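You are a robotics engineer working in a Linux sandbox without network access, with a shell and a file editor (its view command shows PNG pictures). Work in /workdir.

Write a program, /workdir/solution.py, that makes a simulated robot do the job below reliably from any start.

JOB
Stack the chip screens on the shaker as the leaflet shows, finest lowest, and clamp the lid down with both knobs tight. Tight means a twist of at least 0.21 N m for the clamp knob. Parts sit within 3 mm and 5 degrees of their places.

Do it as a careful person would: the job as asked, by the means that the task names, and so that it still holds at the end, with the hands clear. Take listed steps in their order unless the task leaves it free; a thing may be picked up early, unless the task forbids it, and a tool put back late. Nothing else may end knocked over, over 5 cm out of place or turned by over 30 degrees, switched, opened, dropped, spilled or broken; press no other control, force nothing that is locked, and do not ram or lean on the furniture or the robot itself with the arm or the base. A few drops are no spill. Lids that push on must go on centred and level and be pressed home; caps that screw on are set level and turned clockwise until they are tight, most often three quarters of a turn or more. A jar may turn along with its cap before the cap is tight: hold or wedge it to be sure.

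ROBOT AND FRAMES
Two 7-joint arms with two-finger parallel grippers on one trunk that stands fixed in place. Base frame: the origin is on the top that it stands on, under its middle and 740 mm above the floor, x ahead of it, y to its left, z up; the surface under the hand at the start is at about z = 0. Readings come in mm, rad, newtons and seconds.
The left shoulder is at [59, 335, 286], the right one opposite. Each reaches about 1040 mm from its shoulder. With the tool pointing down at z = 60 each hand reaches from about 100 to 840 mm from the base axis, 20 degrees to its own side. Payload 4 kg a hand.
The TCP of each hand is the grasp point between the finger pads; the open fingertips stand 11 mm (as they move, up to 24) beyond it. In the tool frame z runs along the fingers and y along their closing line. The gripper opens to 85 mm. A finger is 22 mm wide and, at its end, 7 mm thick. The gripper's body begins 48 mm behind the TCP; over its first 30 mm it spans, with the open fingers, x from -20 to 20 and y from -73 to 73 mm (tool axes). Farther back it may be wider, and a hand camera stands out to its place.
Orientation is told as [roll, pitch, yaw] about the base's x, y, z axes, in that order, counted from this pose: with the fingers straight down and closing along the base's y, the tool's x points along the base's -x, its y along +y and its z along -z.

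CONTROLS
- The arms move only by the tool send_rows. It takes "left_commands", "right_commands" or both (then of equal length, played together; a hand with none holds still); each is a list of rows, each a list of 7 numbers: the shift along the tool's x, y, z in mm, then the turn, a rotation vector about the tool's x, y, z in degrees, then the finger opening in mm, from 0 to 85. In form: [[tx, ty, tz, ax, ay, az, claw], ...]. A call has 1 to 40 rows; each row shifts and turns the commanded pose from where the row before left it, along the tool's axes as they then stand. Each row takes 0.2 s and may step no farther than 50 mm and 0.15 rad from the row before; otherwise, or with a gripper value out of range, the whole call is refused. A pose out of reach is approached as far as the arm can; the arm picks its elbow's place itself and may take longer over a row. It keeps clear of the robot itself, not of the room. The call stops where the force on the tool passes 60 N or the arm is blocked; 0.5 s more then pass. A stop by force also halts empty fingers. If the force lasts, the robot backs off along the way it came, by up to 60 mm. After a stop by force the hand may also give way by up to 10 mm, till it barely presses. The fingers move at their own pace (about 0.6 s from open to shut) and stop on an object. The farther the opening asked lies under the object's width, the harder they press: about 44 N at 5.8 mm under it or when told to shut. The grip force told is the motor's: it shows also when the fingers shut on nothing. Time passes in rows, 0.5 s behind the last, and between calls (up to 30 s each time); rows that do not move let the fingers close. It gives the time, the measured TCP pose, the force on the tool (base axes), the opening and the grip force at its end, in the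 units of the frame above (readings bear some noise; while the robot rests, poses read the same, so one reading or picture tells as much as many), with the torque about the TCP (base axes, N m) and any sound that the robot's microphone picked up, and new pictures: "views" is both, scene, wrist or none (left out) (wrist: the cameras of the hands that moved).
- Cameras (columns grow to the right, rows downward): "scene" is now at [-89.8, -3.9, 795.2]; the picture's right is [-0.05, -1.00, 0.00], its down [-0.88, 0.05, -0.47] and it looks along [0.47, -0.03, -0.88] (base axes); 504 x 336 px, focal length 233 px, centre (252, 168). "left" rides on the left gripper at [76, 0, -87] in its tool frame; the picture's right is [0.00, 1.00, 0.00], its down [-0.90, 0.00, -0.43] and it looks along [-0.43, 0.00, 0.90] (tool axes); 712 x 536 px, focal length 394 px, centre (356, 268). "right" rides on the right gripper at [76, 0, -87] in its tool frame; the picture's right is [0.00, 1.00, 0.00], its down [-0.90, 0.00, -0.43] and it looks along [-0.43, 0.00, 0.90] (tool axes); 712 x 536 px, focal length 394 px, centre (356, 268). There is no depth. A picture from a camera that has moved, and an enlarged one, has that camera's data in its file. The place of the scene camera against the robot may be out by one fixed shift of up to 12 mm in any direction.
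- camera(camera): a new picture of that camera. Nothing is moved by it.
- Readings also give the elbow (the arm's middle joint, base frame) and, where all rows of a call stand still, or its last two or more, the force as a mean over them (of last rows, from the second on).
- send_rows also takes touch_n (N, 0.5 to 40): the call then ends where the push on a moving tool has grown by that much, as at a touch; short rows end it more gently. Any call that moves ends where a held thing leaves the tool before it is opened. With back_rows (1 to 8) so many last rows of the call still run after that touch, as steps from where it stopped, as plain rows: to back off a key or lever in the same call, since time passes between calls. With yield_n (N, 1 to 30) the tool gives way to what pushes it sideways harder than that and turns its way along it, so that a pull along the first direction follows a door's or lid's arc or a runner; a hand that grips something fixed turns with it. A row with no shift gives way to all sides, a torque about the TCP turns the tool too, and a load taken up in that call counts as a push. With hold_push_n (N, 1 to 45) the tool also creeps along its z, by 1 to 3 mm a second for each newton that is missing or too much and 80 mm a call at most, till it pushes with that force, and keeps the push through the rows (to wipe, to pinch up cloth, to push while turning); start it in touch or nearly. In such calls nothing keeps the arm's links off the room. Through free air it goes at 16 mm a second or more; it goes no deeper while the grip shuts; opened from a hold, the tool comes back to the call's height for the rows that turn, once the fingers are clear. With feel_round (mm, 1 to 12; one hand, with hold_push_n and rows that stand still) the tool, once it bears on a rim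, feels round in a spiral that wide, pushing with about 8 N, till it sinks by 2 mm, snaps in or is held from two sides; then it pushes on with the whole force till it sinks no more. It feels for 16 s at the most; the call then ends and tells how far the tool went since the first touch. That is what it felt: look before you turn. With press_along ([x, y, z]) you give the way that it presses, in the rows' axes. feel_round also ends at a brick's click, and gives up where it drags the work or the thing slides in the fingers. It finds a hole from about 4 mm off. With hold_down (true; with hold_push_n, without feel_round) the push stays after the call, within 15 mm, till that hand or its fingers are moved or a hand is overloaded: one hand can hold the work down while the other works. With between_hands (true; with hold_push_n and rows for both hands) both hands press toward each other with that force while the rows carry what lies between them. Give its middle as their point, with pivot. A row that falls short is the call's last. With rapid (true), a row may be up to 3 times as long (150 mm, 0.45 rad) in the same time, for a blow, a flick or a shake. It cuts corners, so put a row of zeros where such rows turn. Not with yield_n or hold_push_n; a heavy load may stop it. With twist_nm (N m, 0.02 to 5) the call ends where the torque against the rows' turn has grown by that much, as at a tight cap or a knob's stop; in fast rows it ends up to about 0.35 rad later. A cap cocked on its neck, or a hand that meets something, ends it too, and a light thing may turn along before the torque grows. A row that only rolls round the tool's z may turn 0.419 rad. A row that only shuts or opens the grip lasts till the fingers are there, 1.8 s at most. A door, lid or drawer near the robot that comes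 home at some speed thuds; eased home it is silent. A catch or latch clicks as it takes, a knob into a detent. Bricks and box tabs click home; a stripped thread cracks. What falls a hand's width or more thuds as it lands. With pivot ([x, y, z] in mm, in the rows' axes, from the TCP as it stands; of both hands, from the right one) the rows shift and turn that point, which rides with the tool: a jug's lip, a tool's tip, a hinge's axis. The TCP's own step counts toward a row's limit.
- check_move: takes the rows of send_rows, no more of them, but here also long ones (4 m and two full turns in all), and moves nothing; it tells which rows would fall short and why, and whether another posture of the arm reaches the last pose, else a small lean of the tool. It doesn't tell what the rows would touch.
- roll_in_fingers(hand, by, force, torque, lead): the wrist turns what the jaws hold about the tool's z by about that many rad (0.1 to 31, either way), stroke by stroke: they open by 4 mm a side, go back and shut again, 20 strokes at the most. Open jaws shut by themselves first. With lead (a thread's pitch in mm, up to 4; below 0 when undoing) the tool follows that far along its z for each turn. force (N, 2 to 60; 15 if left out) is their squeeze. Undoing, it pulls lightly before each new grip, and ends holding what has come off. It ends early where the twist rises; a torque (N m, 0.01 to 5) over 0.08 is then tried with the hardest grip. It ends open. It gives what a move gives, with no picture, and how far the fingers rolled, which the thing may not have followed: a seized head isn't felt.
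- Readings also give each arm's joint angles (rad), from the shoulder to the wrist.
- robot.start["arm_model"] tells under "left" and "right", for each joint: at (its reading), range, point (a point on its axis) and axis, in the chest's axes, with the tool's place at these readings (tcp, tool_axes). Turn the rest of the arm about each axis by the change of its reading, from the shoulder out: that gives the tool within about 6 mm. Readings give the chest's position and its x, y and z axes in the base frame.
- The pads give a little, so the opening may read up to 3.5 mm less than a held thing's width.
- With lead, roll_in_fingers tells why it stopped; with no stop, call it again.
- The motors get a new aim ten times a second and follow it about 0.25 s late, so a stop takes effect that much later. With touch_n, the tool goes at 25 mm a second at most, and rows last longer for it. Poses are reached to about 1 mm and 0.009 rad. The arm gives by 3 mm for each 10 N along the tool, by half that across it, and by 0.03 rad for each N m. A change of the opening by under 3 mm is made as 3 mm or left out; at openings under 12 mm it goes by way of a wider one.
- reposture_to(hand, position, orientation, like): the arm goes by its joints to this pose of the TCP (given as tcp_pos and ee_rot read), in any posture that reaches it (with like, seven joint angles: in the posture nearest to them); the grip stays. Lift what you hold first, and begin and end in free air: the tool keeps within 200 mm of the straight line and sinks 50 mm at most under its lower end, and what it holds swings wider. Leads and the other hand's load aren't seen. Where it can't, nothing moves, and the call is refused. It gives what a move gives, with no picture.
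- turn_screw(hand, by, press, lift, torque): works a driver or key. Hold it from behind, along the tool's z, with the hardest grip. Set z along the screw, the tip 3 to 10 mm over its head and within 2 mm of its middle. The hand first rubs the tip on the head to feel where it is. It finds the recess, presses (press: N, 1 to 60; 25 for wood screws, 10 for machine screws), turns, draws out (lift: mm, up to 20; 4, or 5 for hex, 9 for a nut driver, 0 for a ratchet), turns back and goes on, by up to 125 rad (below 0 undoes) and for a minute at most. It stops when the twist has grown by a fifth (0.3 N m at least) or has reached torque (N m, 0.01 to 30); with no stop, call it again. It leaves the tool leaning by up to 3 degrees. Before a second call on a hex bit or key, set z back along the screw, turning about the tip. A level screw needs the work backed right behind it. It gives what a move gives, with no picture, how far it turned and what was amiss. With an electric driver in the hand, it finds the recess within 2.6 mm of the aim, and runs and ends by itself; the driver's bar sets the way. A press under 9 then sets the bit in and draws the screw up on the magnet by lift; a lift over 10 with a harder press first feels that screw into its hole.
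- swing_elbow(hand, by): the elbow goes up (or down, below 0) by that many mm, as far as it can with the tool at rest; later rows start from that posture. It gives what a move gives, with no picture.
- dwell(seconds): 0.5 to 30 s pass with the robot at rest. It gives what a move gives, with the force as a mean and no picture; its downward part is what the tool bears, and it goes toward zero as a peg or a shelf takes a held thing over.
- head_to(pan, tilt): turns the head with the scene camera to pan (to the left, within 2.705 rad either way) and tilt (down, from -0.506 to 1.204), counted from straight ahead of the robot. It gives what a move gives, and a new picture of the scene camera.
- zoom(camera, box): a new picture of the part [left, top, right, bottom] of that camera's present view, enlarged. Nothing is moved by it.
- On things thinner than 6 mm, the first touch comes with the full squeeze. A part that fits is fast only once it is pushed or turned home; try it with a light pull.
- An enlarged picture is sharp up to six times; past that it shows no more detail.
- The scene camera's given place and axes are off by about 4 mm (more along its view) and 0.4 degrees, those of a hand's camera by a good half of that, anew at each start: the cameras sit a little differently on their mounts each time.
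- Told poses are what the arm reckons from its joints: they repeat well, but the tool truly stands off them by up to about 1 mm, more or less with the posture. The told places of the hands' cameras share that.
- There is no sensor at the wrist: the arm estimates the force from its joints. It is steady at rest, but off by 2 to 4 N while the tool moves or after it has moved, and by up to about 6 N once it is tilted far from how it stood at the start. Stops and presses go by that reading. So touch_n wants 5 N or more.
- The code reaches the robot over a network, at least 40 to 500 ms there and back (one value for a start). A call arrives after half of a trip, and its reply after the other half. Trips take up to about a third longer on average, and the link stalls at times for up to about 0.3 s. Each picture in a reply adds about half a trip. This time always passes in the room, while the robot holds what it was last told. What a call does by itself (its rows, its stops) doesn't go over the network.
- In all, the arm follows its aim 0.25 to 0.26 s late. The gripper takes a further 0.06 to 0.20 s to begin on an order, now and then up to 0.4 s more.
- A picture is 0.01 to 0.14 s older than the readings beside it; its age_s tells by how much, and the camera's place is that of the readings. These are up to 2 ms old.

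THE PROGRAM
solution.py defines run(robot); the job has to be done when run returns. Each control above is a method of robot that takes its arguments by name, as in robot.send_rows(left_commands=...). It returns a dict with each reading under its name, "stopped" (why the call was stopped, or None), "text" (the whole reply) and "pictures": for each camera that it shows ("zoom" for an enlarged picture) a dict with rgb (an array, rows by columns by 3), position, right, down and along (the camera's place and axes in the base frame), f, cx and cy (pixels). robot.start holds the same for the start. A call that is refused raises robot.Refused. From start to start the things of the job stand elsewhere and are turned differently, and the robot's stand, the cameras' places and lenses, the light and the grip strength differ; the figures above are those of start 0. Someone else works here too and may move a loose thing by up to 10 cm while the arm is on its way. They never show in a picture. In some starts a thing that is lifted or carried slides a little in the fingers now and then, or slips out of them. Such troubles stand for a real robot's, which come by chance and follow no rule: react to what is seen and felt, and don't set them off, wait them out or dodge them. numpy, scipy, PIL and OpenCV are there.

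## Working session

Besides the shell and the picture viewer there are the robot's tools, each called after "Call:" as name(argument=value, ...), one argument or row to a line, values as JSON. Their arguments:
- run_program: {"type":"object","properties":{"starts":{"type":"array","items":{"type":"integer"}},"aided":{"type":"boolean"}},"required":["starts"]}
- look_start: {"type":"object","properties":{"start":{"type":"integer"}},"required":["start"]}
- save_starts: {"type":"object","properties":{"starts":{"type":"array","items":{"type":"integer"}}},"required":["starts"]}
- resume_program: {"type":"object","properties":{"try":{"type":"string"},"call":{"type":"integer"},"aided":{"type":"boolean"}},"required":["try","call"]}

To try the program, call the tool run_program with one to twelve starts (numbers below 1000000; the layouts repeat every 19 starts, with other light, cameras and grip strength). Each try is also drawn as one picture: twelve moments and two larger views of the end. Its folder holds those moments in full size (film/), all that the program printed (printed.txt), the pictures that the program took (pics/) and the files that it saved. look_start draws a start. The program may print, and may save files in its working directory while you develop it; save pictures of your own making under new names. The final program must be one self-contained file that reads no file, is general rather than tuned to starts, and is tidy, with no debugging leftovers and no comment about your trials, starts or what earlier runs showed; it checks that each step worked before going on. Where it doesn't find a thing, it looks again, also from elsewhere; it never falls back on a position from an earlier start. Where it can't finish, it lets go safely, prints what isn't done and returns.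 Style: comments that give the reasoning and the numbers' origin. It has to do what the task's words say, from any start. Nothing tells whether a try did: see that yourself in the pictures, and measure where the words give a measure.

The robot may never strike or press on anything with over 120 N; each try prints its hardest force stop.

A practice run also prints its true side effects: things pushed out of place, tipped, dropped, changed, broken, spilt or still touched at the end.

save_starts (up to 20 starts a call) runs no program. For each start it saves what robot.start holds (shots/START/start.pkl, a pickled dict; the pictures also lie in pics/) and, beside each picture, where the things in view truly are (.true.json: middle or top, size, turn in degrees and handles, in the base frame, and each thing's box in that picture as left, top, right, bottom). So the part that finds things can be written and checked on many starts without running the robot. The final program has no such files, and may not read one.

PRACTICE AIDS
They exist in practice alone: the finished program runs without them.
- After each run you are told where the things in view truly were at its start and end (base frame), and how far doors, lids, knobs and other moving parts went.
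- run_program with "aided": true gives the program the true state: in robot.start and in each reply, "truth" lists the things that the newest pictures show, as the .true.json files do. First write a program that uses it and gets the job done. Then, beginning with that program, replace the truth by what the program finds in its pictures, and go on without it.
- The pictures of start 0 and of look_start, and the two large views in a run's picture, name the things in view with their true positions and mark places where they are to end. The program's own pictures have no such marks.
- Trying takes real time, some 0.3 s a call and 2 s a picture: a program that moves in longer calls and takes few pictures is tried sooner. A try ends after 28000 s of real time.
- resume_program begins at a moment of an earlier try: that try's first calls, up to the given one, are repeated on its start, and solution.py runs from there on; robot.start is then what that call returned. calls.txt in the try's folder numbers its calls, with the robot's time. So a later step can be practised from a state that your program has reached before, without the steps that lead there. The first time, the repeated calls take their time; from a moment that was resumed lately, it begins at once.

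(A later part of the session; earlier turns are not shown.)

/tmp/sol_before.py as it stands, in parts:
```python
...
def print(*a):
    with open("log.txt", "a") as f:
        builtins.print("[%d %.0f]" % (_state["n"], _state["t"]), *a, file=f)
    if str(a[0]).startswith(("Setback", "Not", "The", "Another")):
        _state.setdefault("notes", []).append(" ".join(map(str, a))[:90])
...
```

View /tmp/washers2.png

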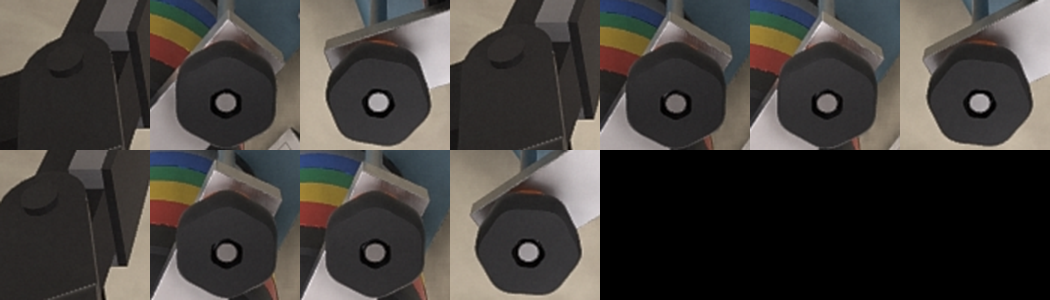

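Call:
run_program(
  starts=[187,188,189,190,191,192,193,194,195,198],
)

```text
start 187: the program ran to its end; ended at 2174 s after 1031 calls; force stops 0; side effects: none; picture: runs/037_start187/film.png
truly, at the start (base frame, mm): catch pan middle [573.0, 74.0, 18.0], turned 176.0 degrees; blue screen middle [121.0, -462.0, 18.0], turned -5.0 degrees; green screen middle [284.0, -94.0, 18.0], turned 11.0 degrees; yellow screen middle [395.0, -694.0, 18.0], turned 157.0 degrees; red screen middle [165.0, 137.0, 18.0], turned 20.0 degrees; screen lid middle [379.0, -480.0, 15.0], turned -90.0 degrees; clamp bar middle [201.0, -281.0, 6.0], turned 113.0 degrees; nylon washer middle [425.0, -123.0, 3.0], turned -175.0 degrees; clamp knob middle [285.0, -488.0, 10.0], turned 1.0 degrees; leaflet middle [601.0, -408.0, 133.0], turned -94.0 degrees
truly, at the end (base frame, mm): catch pan middle [415.0, -284.0, 58.0], turned 176.0 degrees; blue screen middle [415.0, -285.0, 86.0], turned -90.0 degrees; green screen middle [415.0, -285.0, 114.0], turned -89.0 degrees; yellow screen middle [415.0, -284.0, 142.0], turned -90.0 degrees; red screen middle [415.0, -285.0, 170.0], turned -91.0 degrees; screen lid middle [415.0, -284.0, 195.0], turned -90.0 degrees; clamp bar middle [416.0, -284.0, 216.0], turned 90.0 degrees; nylon washer middle [415.0, -367.0, 224.0], turned -114.0 degrees; nylon washer middle [415.0, -203.0, 225.0], turned -113.0 degrees; clamp knob middle [415.0, -367.0, 237.0], turned -135.0 degrees; clamp knob middle [415.0, -203.0, 238.0], turned 172.0 degrees
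The knobs withstand a twist of about 0.42 N m.
Done: the screens are stacked, and the lid is clamped down with both knobs tight.

start 188: the program ran to its end; ended at 1713 s after 868 calls; force stops 0; side effects: none; picture: runs/037_start188/film.png
truly, at the start (base frame, mm): catch pan middle [387.0, -45.0, 18.0], turned -6.0 degrees; blue screen middle [121.0, -661.0, 18.0], turned -175.0 degrees; green screen middle [336.0, -192.0, 18.0], turned -94.0 degrees; yellow screen middle [279.0, -644.0, 18.0], turned 109.0 degrees; red screen middle [114.0, -116.0, 18.0], turned 170.0 degrees; screen lid middle [451.0, -581.0, 15.0], turned 94.0 degrees; clamp bar middle [207.0, -382.0, 6.0], turned 129.0 degrees; nylon washer middle [623.0, -320.0, 3.0], turned 159.0 degrees; nylon washer middle [554.0, -320.0, 3.0], turned 4.0 degrees; clamp knob middle [310.0, -502.0, 10.0], turned 90.0 degrees; leaflet middle [634.0, -585.0, 133.0], turned -90.0 degrees
truly, at the end (base frame, mm): catch pan middle [415.0, -385.0, 58.0], turned -7.0 degrees; blue screen middle [415.0, -384.0, 86.0], turned -90.0 degrees; green screen middle [416.0, -384.0, 114.0], turned -90.0 degrees; yellow screen middle [415.0, -385.0, 142.0], turned -90.0 degrees; red screen middle [415.0, -385.0, 170.0], turned -90.0 degrees; screen lid middle [415.0, -385.0, 195.0], turned 93.0 degrees; clamp bar middle [415.0, -384.0, 216.0], turned 90.0 degrees; nylon washer middle [416.0, -303.0, 225.0], turned 156.0 degrees; nylon washer middle [416.0, -467.0, 224.0], turned 3.0 degrees; clamp knob middle [415.0, -467.0, 237.0], turned -6.0 degrees; clamp knob middle [415.0, -303.0, 238.0], turned -147.0 degrees
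The knobs withstand a twist of about 0.40 N m.
Done: the screens are stacked, and the lid is clamped down with both knobs tight.

start 189: the program ran to its end; ended at 1966 s after 1007 calls; force stops 0; side effects: none; picture: runs/037_start189/film.png
truly, at the start (base frame, mm): catch pan middle [483.0, 346.0, 18.0], turned -39.0 degrees; blue screen middle [229.0, -474.0, 18.0], turned -73.0 degrees; green screen middle [358.0, 154.0, 18.0], turned -107.0 degrees; yellow screen middle [438.0, -466.0, 18.0], turned -86.0 degrees; red screen middle [130.0, 172.0, 18.0], turned -11.0 degrees; screen lid middle [301.0, -296.0, 15.0], turned 94.0 degrees; clamp bar middle [555.0, 102.0, 6.0], turned -152.0 degrees; nylon washer middle [549.0, -66.0, 3.0], turned -25.0 degrees; nylon washer middle [319.0, -104.0, 3.0], turned 37.0 degrees; clamp knob middle [228.0, -81.0, 10.0], turned 108.0 degrees; clamp knob middle [177.0, -313.0, 10.0], turned 179.0 degrees; leaflet middle [623.0, -319.0, 133.0], turned -90.0 degrees
truly, at the end (base frame, mm): catch pan middle [416.0, -85.0, 58.0], turned -44.0 degrees; blue screen middle [415.0, -84.0, 86.0], turned -90.0 degrees; green screen middle [415.0, -85.0, 114.0], turned -90.0 degrees; yellow screen middle [416.0, -85.0, 142.0], turned -90.0 degrees; red screen middle [415.0, -85.0, 170.0], turned -90.0 degrees; screen lid middle [416.0, -85.0, 195.0], turned 95.0 degrees; clamp bar middle [416.0, -85.0, 216.0], turned -90.0 degrees; nylon washer middle [416.0, -167.0, 225.0], turned 36.0 degrees; clamp knob middle [415.0, -167.0, 237.0], turned 11.0 degrees; clamp knob middle [415.0, -3.0, 238.0], turned 141.0 degrees
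Setback: the right hand was stopped: stopped in row 5 (right hand): the held thing left the tool; the commanded pose is now the measured one
Setback: the right hand was stopped: stopped in row 5 (right hand): the held thing left the tool; the commanded pose is now the measured one
Setback: the right hand was stopped: stopped in row 4 (right hand): the held thing left the tool; the commanded pose is now the measured one
Setback: the grip on the washer reads 0.0 mm
The knobs withstand a twist of about 0.40 N m.
Done: the screens are stacked, and the lid is clamped down with both knobs tight.

start 190: the program ran to its end; ended at 1527 s after 753 calls; force stops 0; side effects: none; picture: runs/037_start190/film.png
truly, at the start (base frame, mm): catch pan middle [498.0, 393.0, 18.0], turned 77.0 degrees; blue screen middle [190.0, -473.0, 18.0], turned -172.0 degrees; green screen middle [183.0, 166.0, 18.0], turned -101.0 degrees; yellow screen middle [386.0, -442.0, 18.0], turned 1.0 degrees; red screen middle [340.0, 415.0, 18.0], turned 93.0 degrees; screen lid middle [345.0, -255.0, 15.0], turned -70.0 degrees; clamp bar middle [219.0, 16.0, 6.0], turned -155.0 degrees; nylon washer middle [345.0, 144.0, 3.0], turned -48.0 degrees; nylon washer middle [527.0, 166.0, 3.0], turned 109.0 degrees; clamp knob middle [215.0, -127.0, 10.0], turned 149.0 degrees; clamp knob middle [121.0, -169.0, 10.0], turned 94.0 degrees
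truly, at the end (base frame, mm): catch pan middle [416.0, -34.0, 58.0], turned 113.0 degrees; blue screen middle [416.0, -34.0, 86.0], turned -90.0 degrees; green screen middle [417.0, -33.0, 114.0], turned -90.0 degrees; yellow screen middle [416.0, -34.0, 142.0], turned -90.0 degrees; red screen middle [416.0, -35.0, 170.0], turned -90.0 degrees; screen lid middle [417.0, -34.0, 195.0], turned -69.0 degrees; clamp bar middle [416.0, -34.0, 216.0], turned -90.0 degrees; clamp knob middle [415.0, -117.0, 237.0], turned 39.0 degrees; clamp knob middle [415.0, 47.0, 238.0], turned 9.0 degrees
Setback: the blue screen is not where it was
The knobs withstand a twist of about 0.43 N m.
Done: the screens are stacked, and the lid is clamped down with both knobs tight.

start 191: the program ran to its end; ended at 1869 s after 966 calls; force stops 0; side effects: none; picture: runs/037_start191/film.png
truly, at the start (base frame, mm): catch pan middle [546.0, 64.0, 18.0], turned 104.0 degrees; blue screen middle [193.0, -586.0, 18.0], turned 29.0 degrees; green screen middle [304.0, 16.0, 18.0], turned -72.0 degrees; yellow screen middle [400.0, -574.0, 18.0], turned -99.0 degrees; red screen middle [207.0, 220.0, 18.0], turned -124.0 degrees; screen lid middle [428.0, -377.0, 15.0], turned 81.0 degrees; clamp bar middle [200.0, -118.0, 6.0], turned 90.0 degrees; nylon washer middle [284.0, -251.0, 3.0], turned -4.0 degrees; nylon washer middle [318.0, -115.0, 3.0], turned 37.0 degrees; clamp knob middle [120.0, -253.0, 10.0], turned -29.0 degrees; clamp knob middle [301.0, -330.0, 10.0], turned -111.0 degrees; leaflet middle [634.0, -385.0, 133.0], turned -90.0 degrees
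truly, at the end (base frame, mm): catch pan middle [415.0, -186.0, 58.0], turned 104.0 degrees; blue screen middle [415.0, -186.0, 86.0], turned -90.0 degrees; green screen middle [415.0, -186.0, 114.0], turned -90.0 degrees; yellow screen middle [415.0, -186.0, 142.0], turned -90.0 degrees; red screen middle [415.0, -185.0, 170.0], turned -90.0 degrees; screen lid middle [414.0, -184.0, 195.0], turned 81.0 degrees; clamp bar middle [415.0, -185.0, 216.0], turned 90.0 degrees; nylon washer middle [416.0, -267.0, 224.0], turned -57.0 degrees; clamp knob middle [415.0, -103.0, 238.0], turned -85.0 degrees; clamp knob middle [415.0, -267.0, 237.0], turned 109.0 degrees
The knobs withstand a twist of about 0.40 N m.
Done: the screens are stacked, and the lid is clamped down with both knobs tight.

start 192: the program ran to its end; ended at 1416 s after 732 calls; force stops 0; side effects: none; picture: runs/037_start192/film.png
truly, at the start (base frame, mm): catch pan middle [519.0, 327.0, 18.0], turned -173.0 degrees; blue screen middle [210.0, -506.0, 18.0], turned 88.0 degrees; green screen middle [172.0, 44.0, 18.0], turned -94.0 degrees; yellow screen middle [405.0, -555.0, 18.0], turned -166.0 degrees; red screen middle [264.0, 327.0, 18.0], turned 96.0 degrees; screen lid middle [424.0, -315.0, 15.0], turned 98.0 degrees; clamp bar middle [266.0, -169.0, 6.0], turned -83.0 degrees; nylon washer middle [564.0, 35.0, 3.0], turned 29.0 degrees; nylon washer middle [387.0, 69.0, 3.0], turned 94.0 degrees; clamp knob middle [149.0, -265.0, 10.0], turned -99.0 degrees; clamp knob middle [84.0, -248.0, 10.0], turned -142.0 degrees
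truly, at the end (base frame, mm): catch pan middle [415.0, -85.0, 58.0], turned 160.0 degrees; blue screen middle [415.0, -85.0, 86.0], turned -90.0 degrees; green screen middle [415.0, -85.0, 114.0], turned -90.0 degrees; yellow screen middle [415.0, -84.0, 142.0], turned -90.0 degrees; red screen middle [415.0, -84.0, 170.0], turned -90.0 degrees; screen lid middle [415.0, -84.0, 195.0], turned 98.0 degrees; clamp bar middle [415.0, -85.0, 216.0], turned -90.0 degrees; nylon washer middle [414.0, -167.0, 225.0], turned 122.0 degrees; clamp knob middle [415.0, -167.0, 238.0], turned -170.0 degrees; clamp knob middle [415.0, -3.0, 237.0], turned 106.0 degrees
The knobs withstand a twist of about 0.41 N m.
Done: the screens are stacked, and the lid is clamped down with both knobs tight.

start 193: the program ran to its end; ended at 1593 s after 804 calls; force stops 0; side effects: none; picture: runs/037_start193/film.png
truly, at the start (base frame, mm): catch pan middle [540.0, 435.0, 18.0], turned 28.0 degrees; blue screen middle [296.0, -289.0, 18.0], turned -83.0 degrees; green screen middle [218.0, 164.0, 18.0], turned 179.0 degrees; yellow screen middle [390.0, -464.0, 18.0], turned 144.0 degrees; red screen middle [362.0, 408.0, 18.0], turned 96.0 degrees; screen lid middle [457.0, -221.0, 15.0], turned 3.0 degrees; clamp bar middle [148.0, -140.0, 6.0], turned 112.0 degrees; nylon washer middle [446.0, 204.0, 3.0], turned 109.0 degrees; nylon washer middle [432.0, 279.0, 3.0], turned 95.0 degrees; clamp knob middle [261.0, -103.0, 10.0], turned -136.0 degrees; clamp knob middle [119.0, 36.0, 10.0], turned 57.0 degrees; leaflet middle [634.0, -185.0, 133.0], turned -90.0 degrees
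truly, at the end (base frame, mm): catch pan middle [415.0, 14.0, 58.0], turned 149.0 degrees; blue screen middle [415.0, 14.0, 86.0], turned -90.0 degrees; green screen middle [415.0, 14.0, 114.0], turned -90.0 degrees; yellow screen middle [415.0, 14.0, 142.0], turned -90.0 degrees; red screen middle [414.0, 15.0, 170.0], turned -90.0 degrees; screen lid middle [415.0, 15.0, 195.0], turned 4.0 degrees; clamp bar middle [416.0, 14.0, 216.0], turned 90.0 degrees; nylon washer middle [416.0, -67.0, 224.0], turned 109.0 degrees; nylon washer middle [416.0, 96.0, 225.0], turned 125.0 degrees; clamp knob middle [415.0, -67.0, 237.0], turned 47.0 degrees; clamp knob middle [415.0, 97.0, 238.0], turned 60.0 degrees
Setback: the catch pan is not where it was
The knobs withstand a twist of about 0.50 N m.
Done: the screens are stacked, and the lid is clamped down with both knobs tight.

start 194: the program ran to its end; ended at 1538 s after 747 calls; force stops 0; side effects: none; picture: runs/037_start194/film.png
truly, at the start (base frame, mm): catch pan middle [519.0, 401.0, 18.0], turned -90.0 degrees; blue screen middle [224.0, -377.0, 18.0], turned -161.0 degrees; green screen middle [132.0, 132.0, 18.0], turned 162.0 degrees; yellow screen middle [430.0, -371.0, 18.0], turned -76.0 degrees; red screen middle [237.0, 390.0, 18.0], turned 100.0 degrees; screen lid middle [314.0, -172.0, 15.0], turned 82.0 degrees; clamp bar middle [268.0, 14.0, 6.0], turned 84.0 degrees; nylon washer middle [453.0, 186.0, 3.0], turned -141.0 degrees; nylon washer middle [576.0, 117.0, 3.0], turned -133.0 degrees; clamp knob middle [172.0, -100.0, 10.0], turned 59.0 degrees; clamp knob middle [116.0, -17.0, 10.0], turned 108.0 degrees; leaflet middle [627.0, -212.0, 133.0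], turned -90.0 degrees
truly, at the end (base frame, mm): catch pan middle [416.0, 15.0, 58.0], turned -122.0 degrees; blue screen middle [415.0, 15.0, 86.0], turned -90.0 degrees; green screen middle [415.0, 15.0, 114.0], turned -90.0 degrees; yellow screen middle [416.0, 14.0, 142.0], turned -91.0 degrees; red screen middle [415.0, 15.0, 170.0], turned -90.0 degrees; screen lid middle [415.0, 15.0, 195.0], turned 83.0 degrees; clamp bar middle [416.0, 16.0, 216.0], turned 90.0 degrees; clamp knob middle [415.0, -67.0, 237.0], turned -50.0 degrees; clamp knob middle [415.0, 97.0, 238.0], turned 57.0 degrees
The knobs withstand a twist of about 0.37 N m.
Done: the screens are stacked, and the lid is clamped down with both knobs tight.

start 195: the program ran to its end; ended at 1636 s after 840 calls; force stops 0; side effects: none; picture: runs/037_start195/film.png
truly, at the start (base frame, mm): catch pan middle [463.0, 305.0, 18.0], turned -3.0 degrees; blue screen middle [207.0, -347.0, 18.0], turned 116.0 degrees; green screen middle [227.0, 65.0, 18.0], turned -130.0 degrees; yellow screen middle [400.0, -425.0, 18.0], turned 85.0 degrees; red screen middle [361.0, 499.0, 18.0], turned 73.0 degrees; screen lid middle [450.0, -205.0, 15.0], turned 87.0 degrees; clamp bar middle [99.0, -158.0, 6.0], turned 132.0 degrees; nylon washer middle [305.0, 192.0, 3.0], turned 149.0 degrees; nylon washer middle [180.0, 263.0, 3.0], turned 159.0 degrees; clamp knob middle [278.0, -82.0, 10.0], turned 169.0 degrees; clamp knob middle [332.0, -246.0, 10.0], turned 78.0 degrees; leaflet middle [634.0, -185.0, 133.0], turned -90.0 degrees
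truly, at the end (base frame, mm): catch pan middle [415.0, 15.0, 58.0], turned -32.0 degrees; blue screen middle [415.0, 15.0, 86.0], turned -90.0 degrees; green screen middle [415.0, 15.0, 114.0], turned -90.0 degrees; yellow screen middle [416.0, 15.0, 142.0], turned -90.0 degrees; red screen middle [415.0, 15.0, 170.0], turned -90.0 degrees; screen lid middle [415.0, 15.0, 195.0], turned -122.0 degrees; clamp bar middle [415.0, 16.0, 216.0], turned 90.0 degrees; nylon washer middle [414.0, -67.0, 225.0], turned 151.0 degrees; nylon washer middle [414.0, 98.0, 224.0], turned 157.0 degrees; clamp knob middle [415.0, -67.0, 238.0], turned 29.0 degrees; clamp knob middle [415.0, 97.0, 237.0], turned -73.0 degrees
Setback: the green screen is not where it was
Setback: the right hand was stopped: stopped in row 5 (right hand): the held thing left the tool; the commanded pose is now the measured one
Setback: the right arm cannot take the clamp bar that way
The knobs withstand a twist of about 0.50 N m.
Done: the screens are stacked, and the lid is clamped down with both knobs tight.

start 198: the program ran to its end; ended at 1737 s after 953 calls; force stops 0; side effects: none; picture: runs/037_start198/film.png
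truly, at the start (base frame, mm): catch pan middle [458.0, -89.0, 18.0], turned 168.0 degrees; blue screen middle [212.0, -599.0, 18.0], turned 179.0 degrees; green screen middle [45.0, -157.0, 18.0], turned -131.0 degrees; yellow screen middle [399.0, -666.0, 18.0], turned -88.0 degrees; red screen middle [250.0, 148.0, 18.0], turned 158.0 degrees; screen lid middle [403.0, -520.0, 15.0], turned 91.0 degrees; clamp bar middle [192.0, -280.0, 6.0], turned -97.0 degrees; nylon washer middle [473.0, -249.0, 3.0], turned -176.0 degrees; nylon washer middle [235.0, -418.0, 3.0], turned 173.0 degrees; clamp knob middle [251.0, -277.0, 10.0], turned 97.0 degrees; clamp knob middle [206.0, -469.0, 10.0], turned 116.0 degrees; leaflet middle [584.0, -535.0, 133.0], turned -90.0 degrees
truly, at the end (base frame, mm): catch pan middle [366.0, -335.0, 58.0], turned 167.0 degrees; blue screen middle [365.0, -334.0, 86.0], turned -90.0 degrees; green screen middle [366.0, -335.0, 114.0], turned -90.0 degrees; yellow screen middle [366.0, -335.0, 142.0], turned -90.0 degrees; red screen middle [365.0, -335.0, 170.0], turned -89.0 degrees; screen lid middle [366.0, -335.0, 195.0], turned 90.0 degrees; clamp bar middle [366.0, -335.0, 216.0], turned -90.0 degrees; nylon washer middle [366.0, -253.0, 225.0], turned -88.0 degrees; nylon washer middle [365.0, -418.0, 224.0], turned -158.0 degrees; clamp knob middle [365.0, -253.0, 238.0], turned 144.0 degrees; clamp knob middle [365.0, -417.0, 237.0], turned -12.0 degrees
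The knobs withstand a twist of about 0.27 N m.
Done: the screens are stacked, and the lid is clamped down with both knobs tight.
```

```bash
cd /workdir && cmp solution.py /tmp/final_036.py && cmp solution.py runs/037_start198/solution.py && echo "same as tested"; grep -n -i "debug\|truth\|open(\|pickle\|trial\|earlier run\|start [0-9]\|TODO" solution.py; awk 'length>120' solution.py | wc -l; grep -n "print(" solution.py | cut -c1-130; cat runs/03[67]_*/printed.txt | sed 's/stopped in row.*the held thing left.*/SLIP/; s/about [0-9.]* N m//' | sort | uniq -c | sort -rn | cut -c1-120; grep -h -o "about [0-9.]*" runs/03[67]_*/printed.txt | sort | sed -n '1p;$p'
```

```text
same as tested
0
1577:                    print(f"Another view is needed: {setback}")
1995:                print(f"The knobs withstand a twist of about {np.mean(held):.2f} N m.")
2014:                print(f"Setback: {setback}")
2023:                print(f"Setback: {setback}")
2052:                print(f"The {hand.side} hand stays where it is: {setback}")
2059:        print("Done: the screens are stacked, and the lid is clamped down with both knobs tight.")
2062:        print(f"Not finished: {reason}.  Still to do: {', '.join(left)}.")
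     20 The knobs withstand a twist of .
     20 Done: the screens are stacked, and the lid is clamped down with both knobs tight.
      5 Setback: the right hand was stopped: SLIP
      2 Setback: the catch pan is not where it was
      1 Setback: the yellow screen is not where it was
      1 Setback: the right arm cannot take the clamp bar that way
      1 Setback: the left arm cannot take the knob that way
      1 Setback: the grip on the washer reads 0.0 mm
      1 Setback: the green screen is not where it was
      1 Setback: the blue screen is not where it was
about 0.27
about 0.50
```

```bash
cd /workdir && cmp solution.py /tmp/final_036.py && echo identical && python3 -c "import ast;ast.parse(open('solution.py').read());print('parses')" && wc -l solution.py
```

```text
identical
parses
2063 solution.py
```

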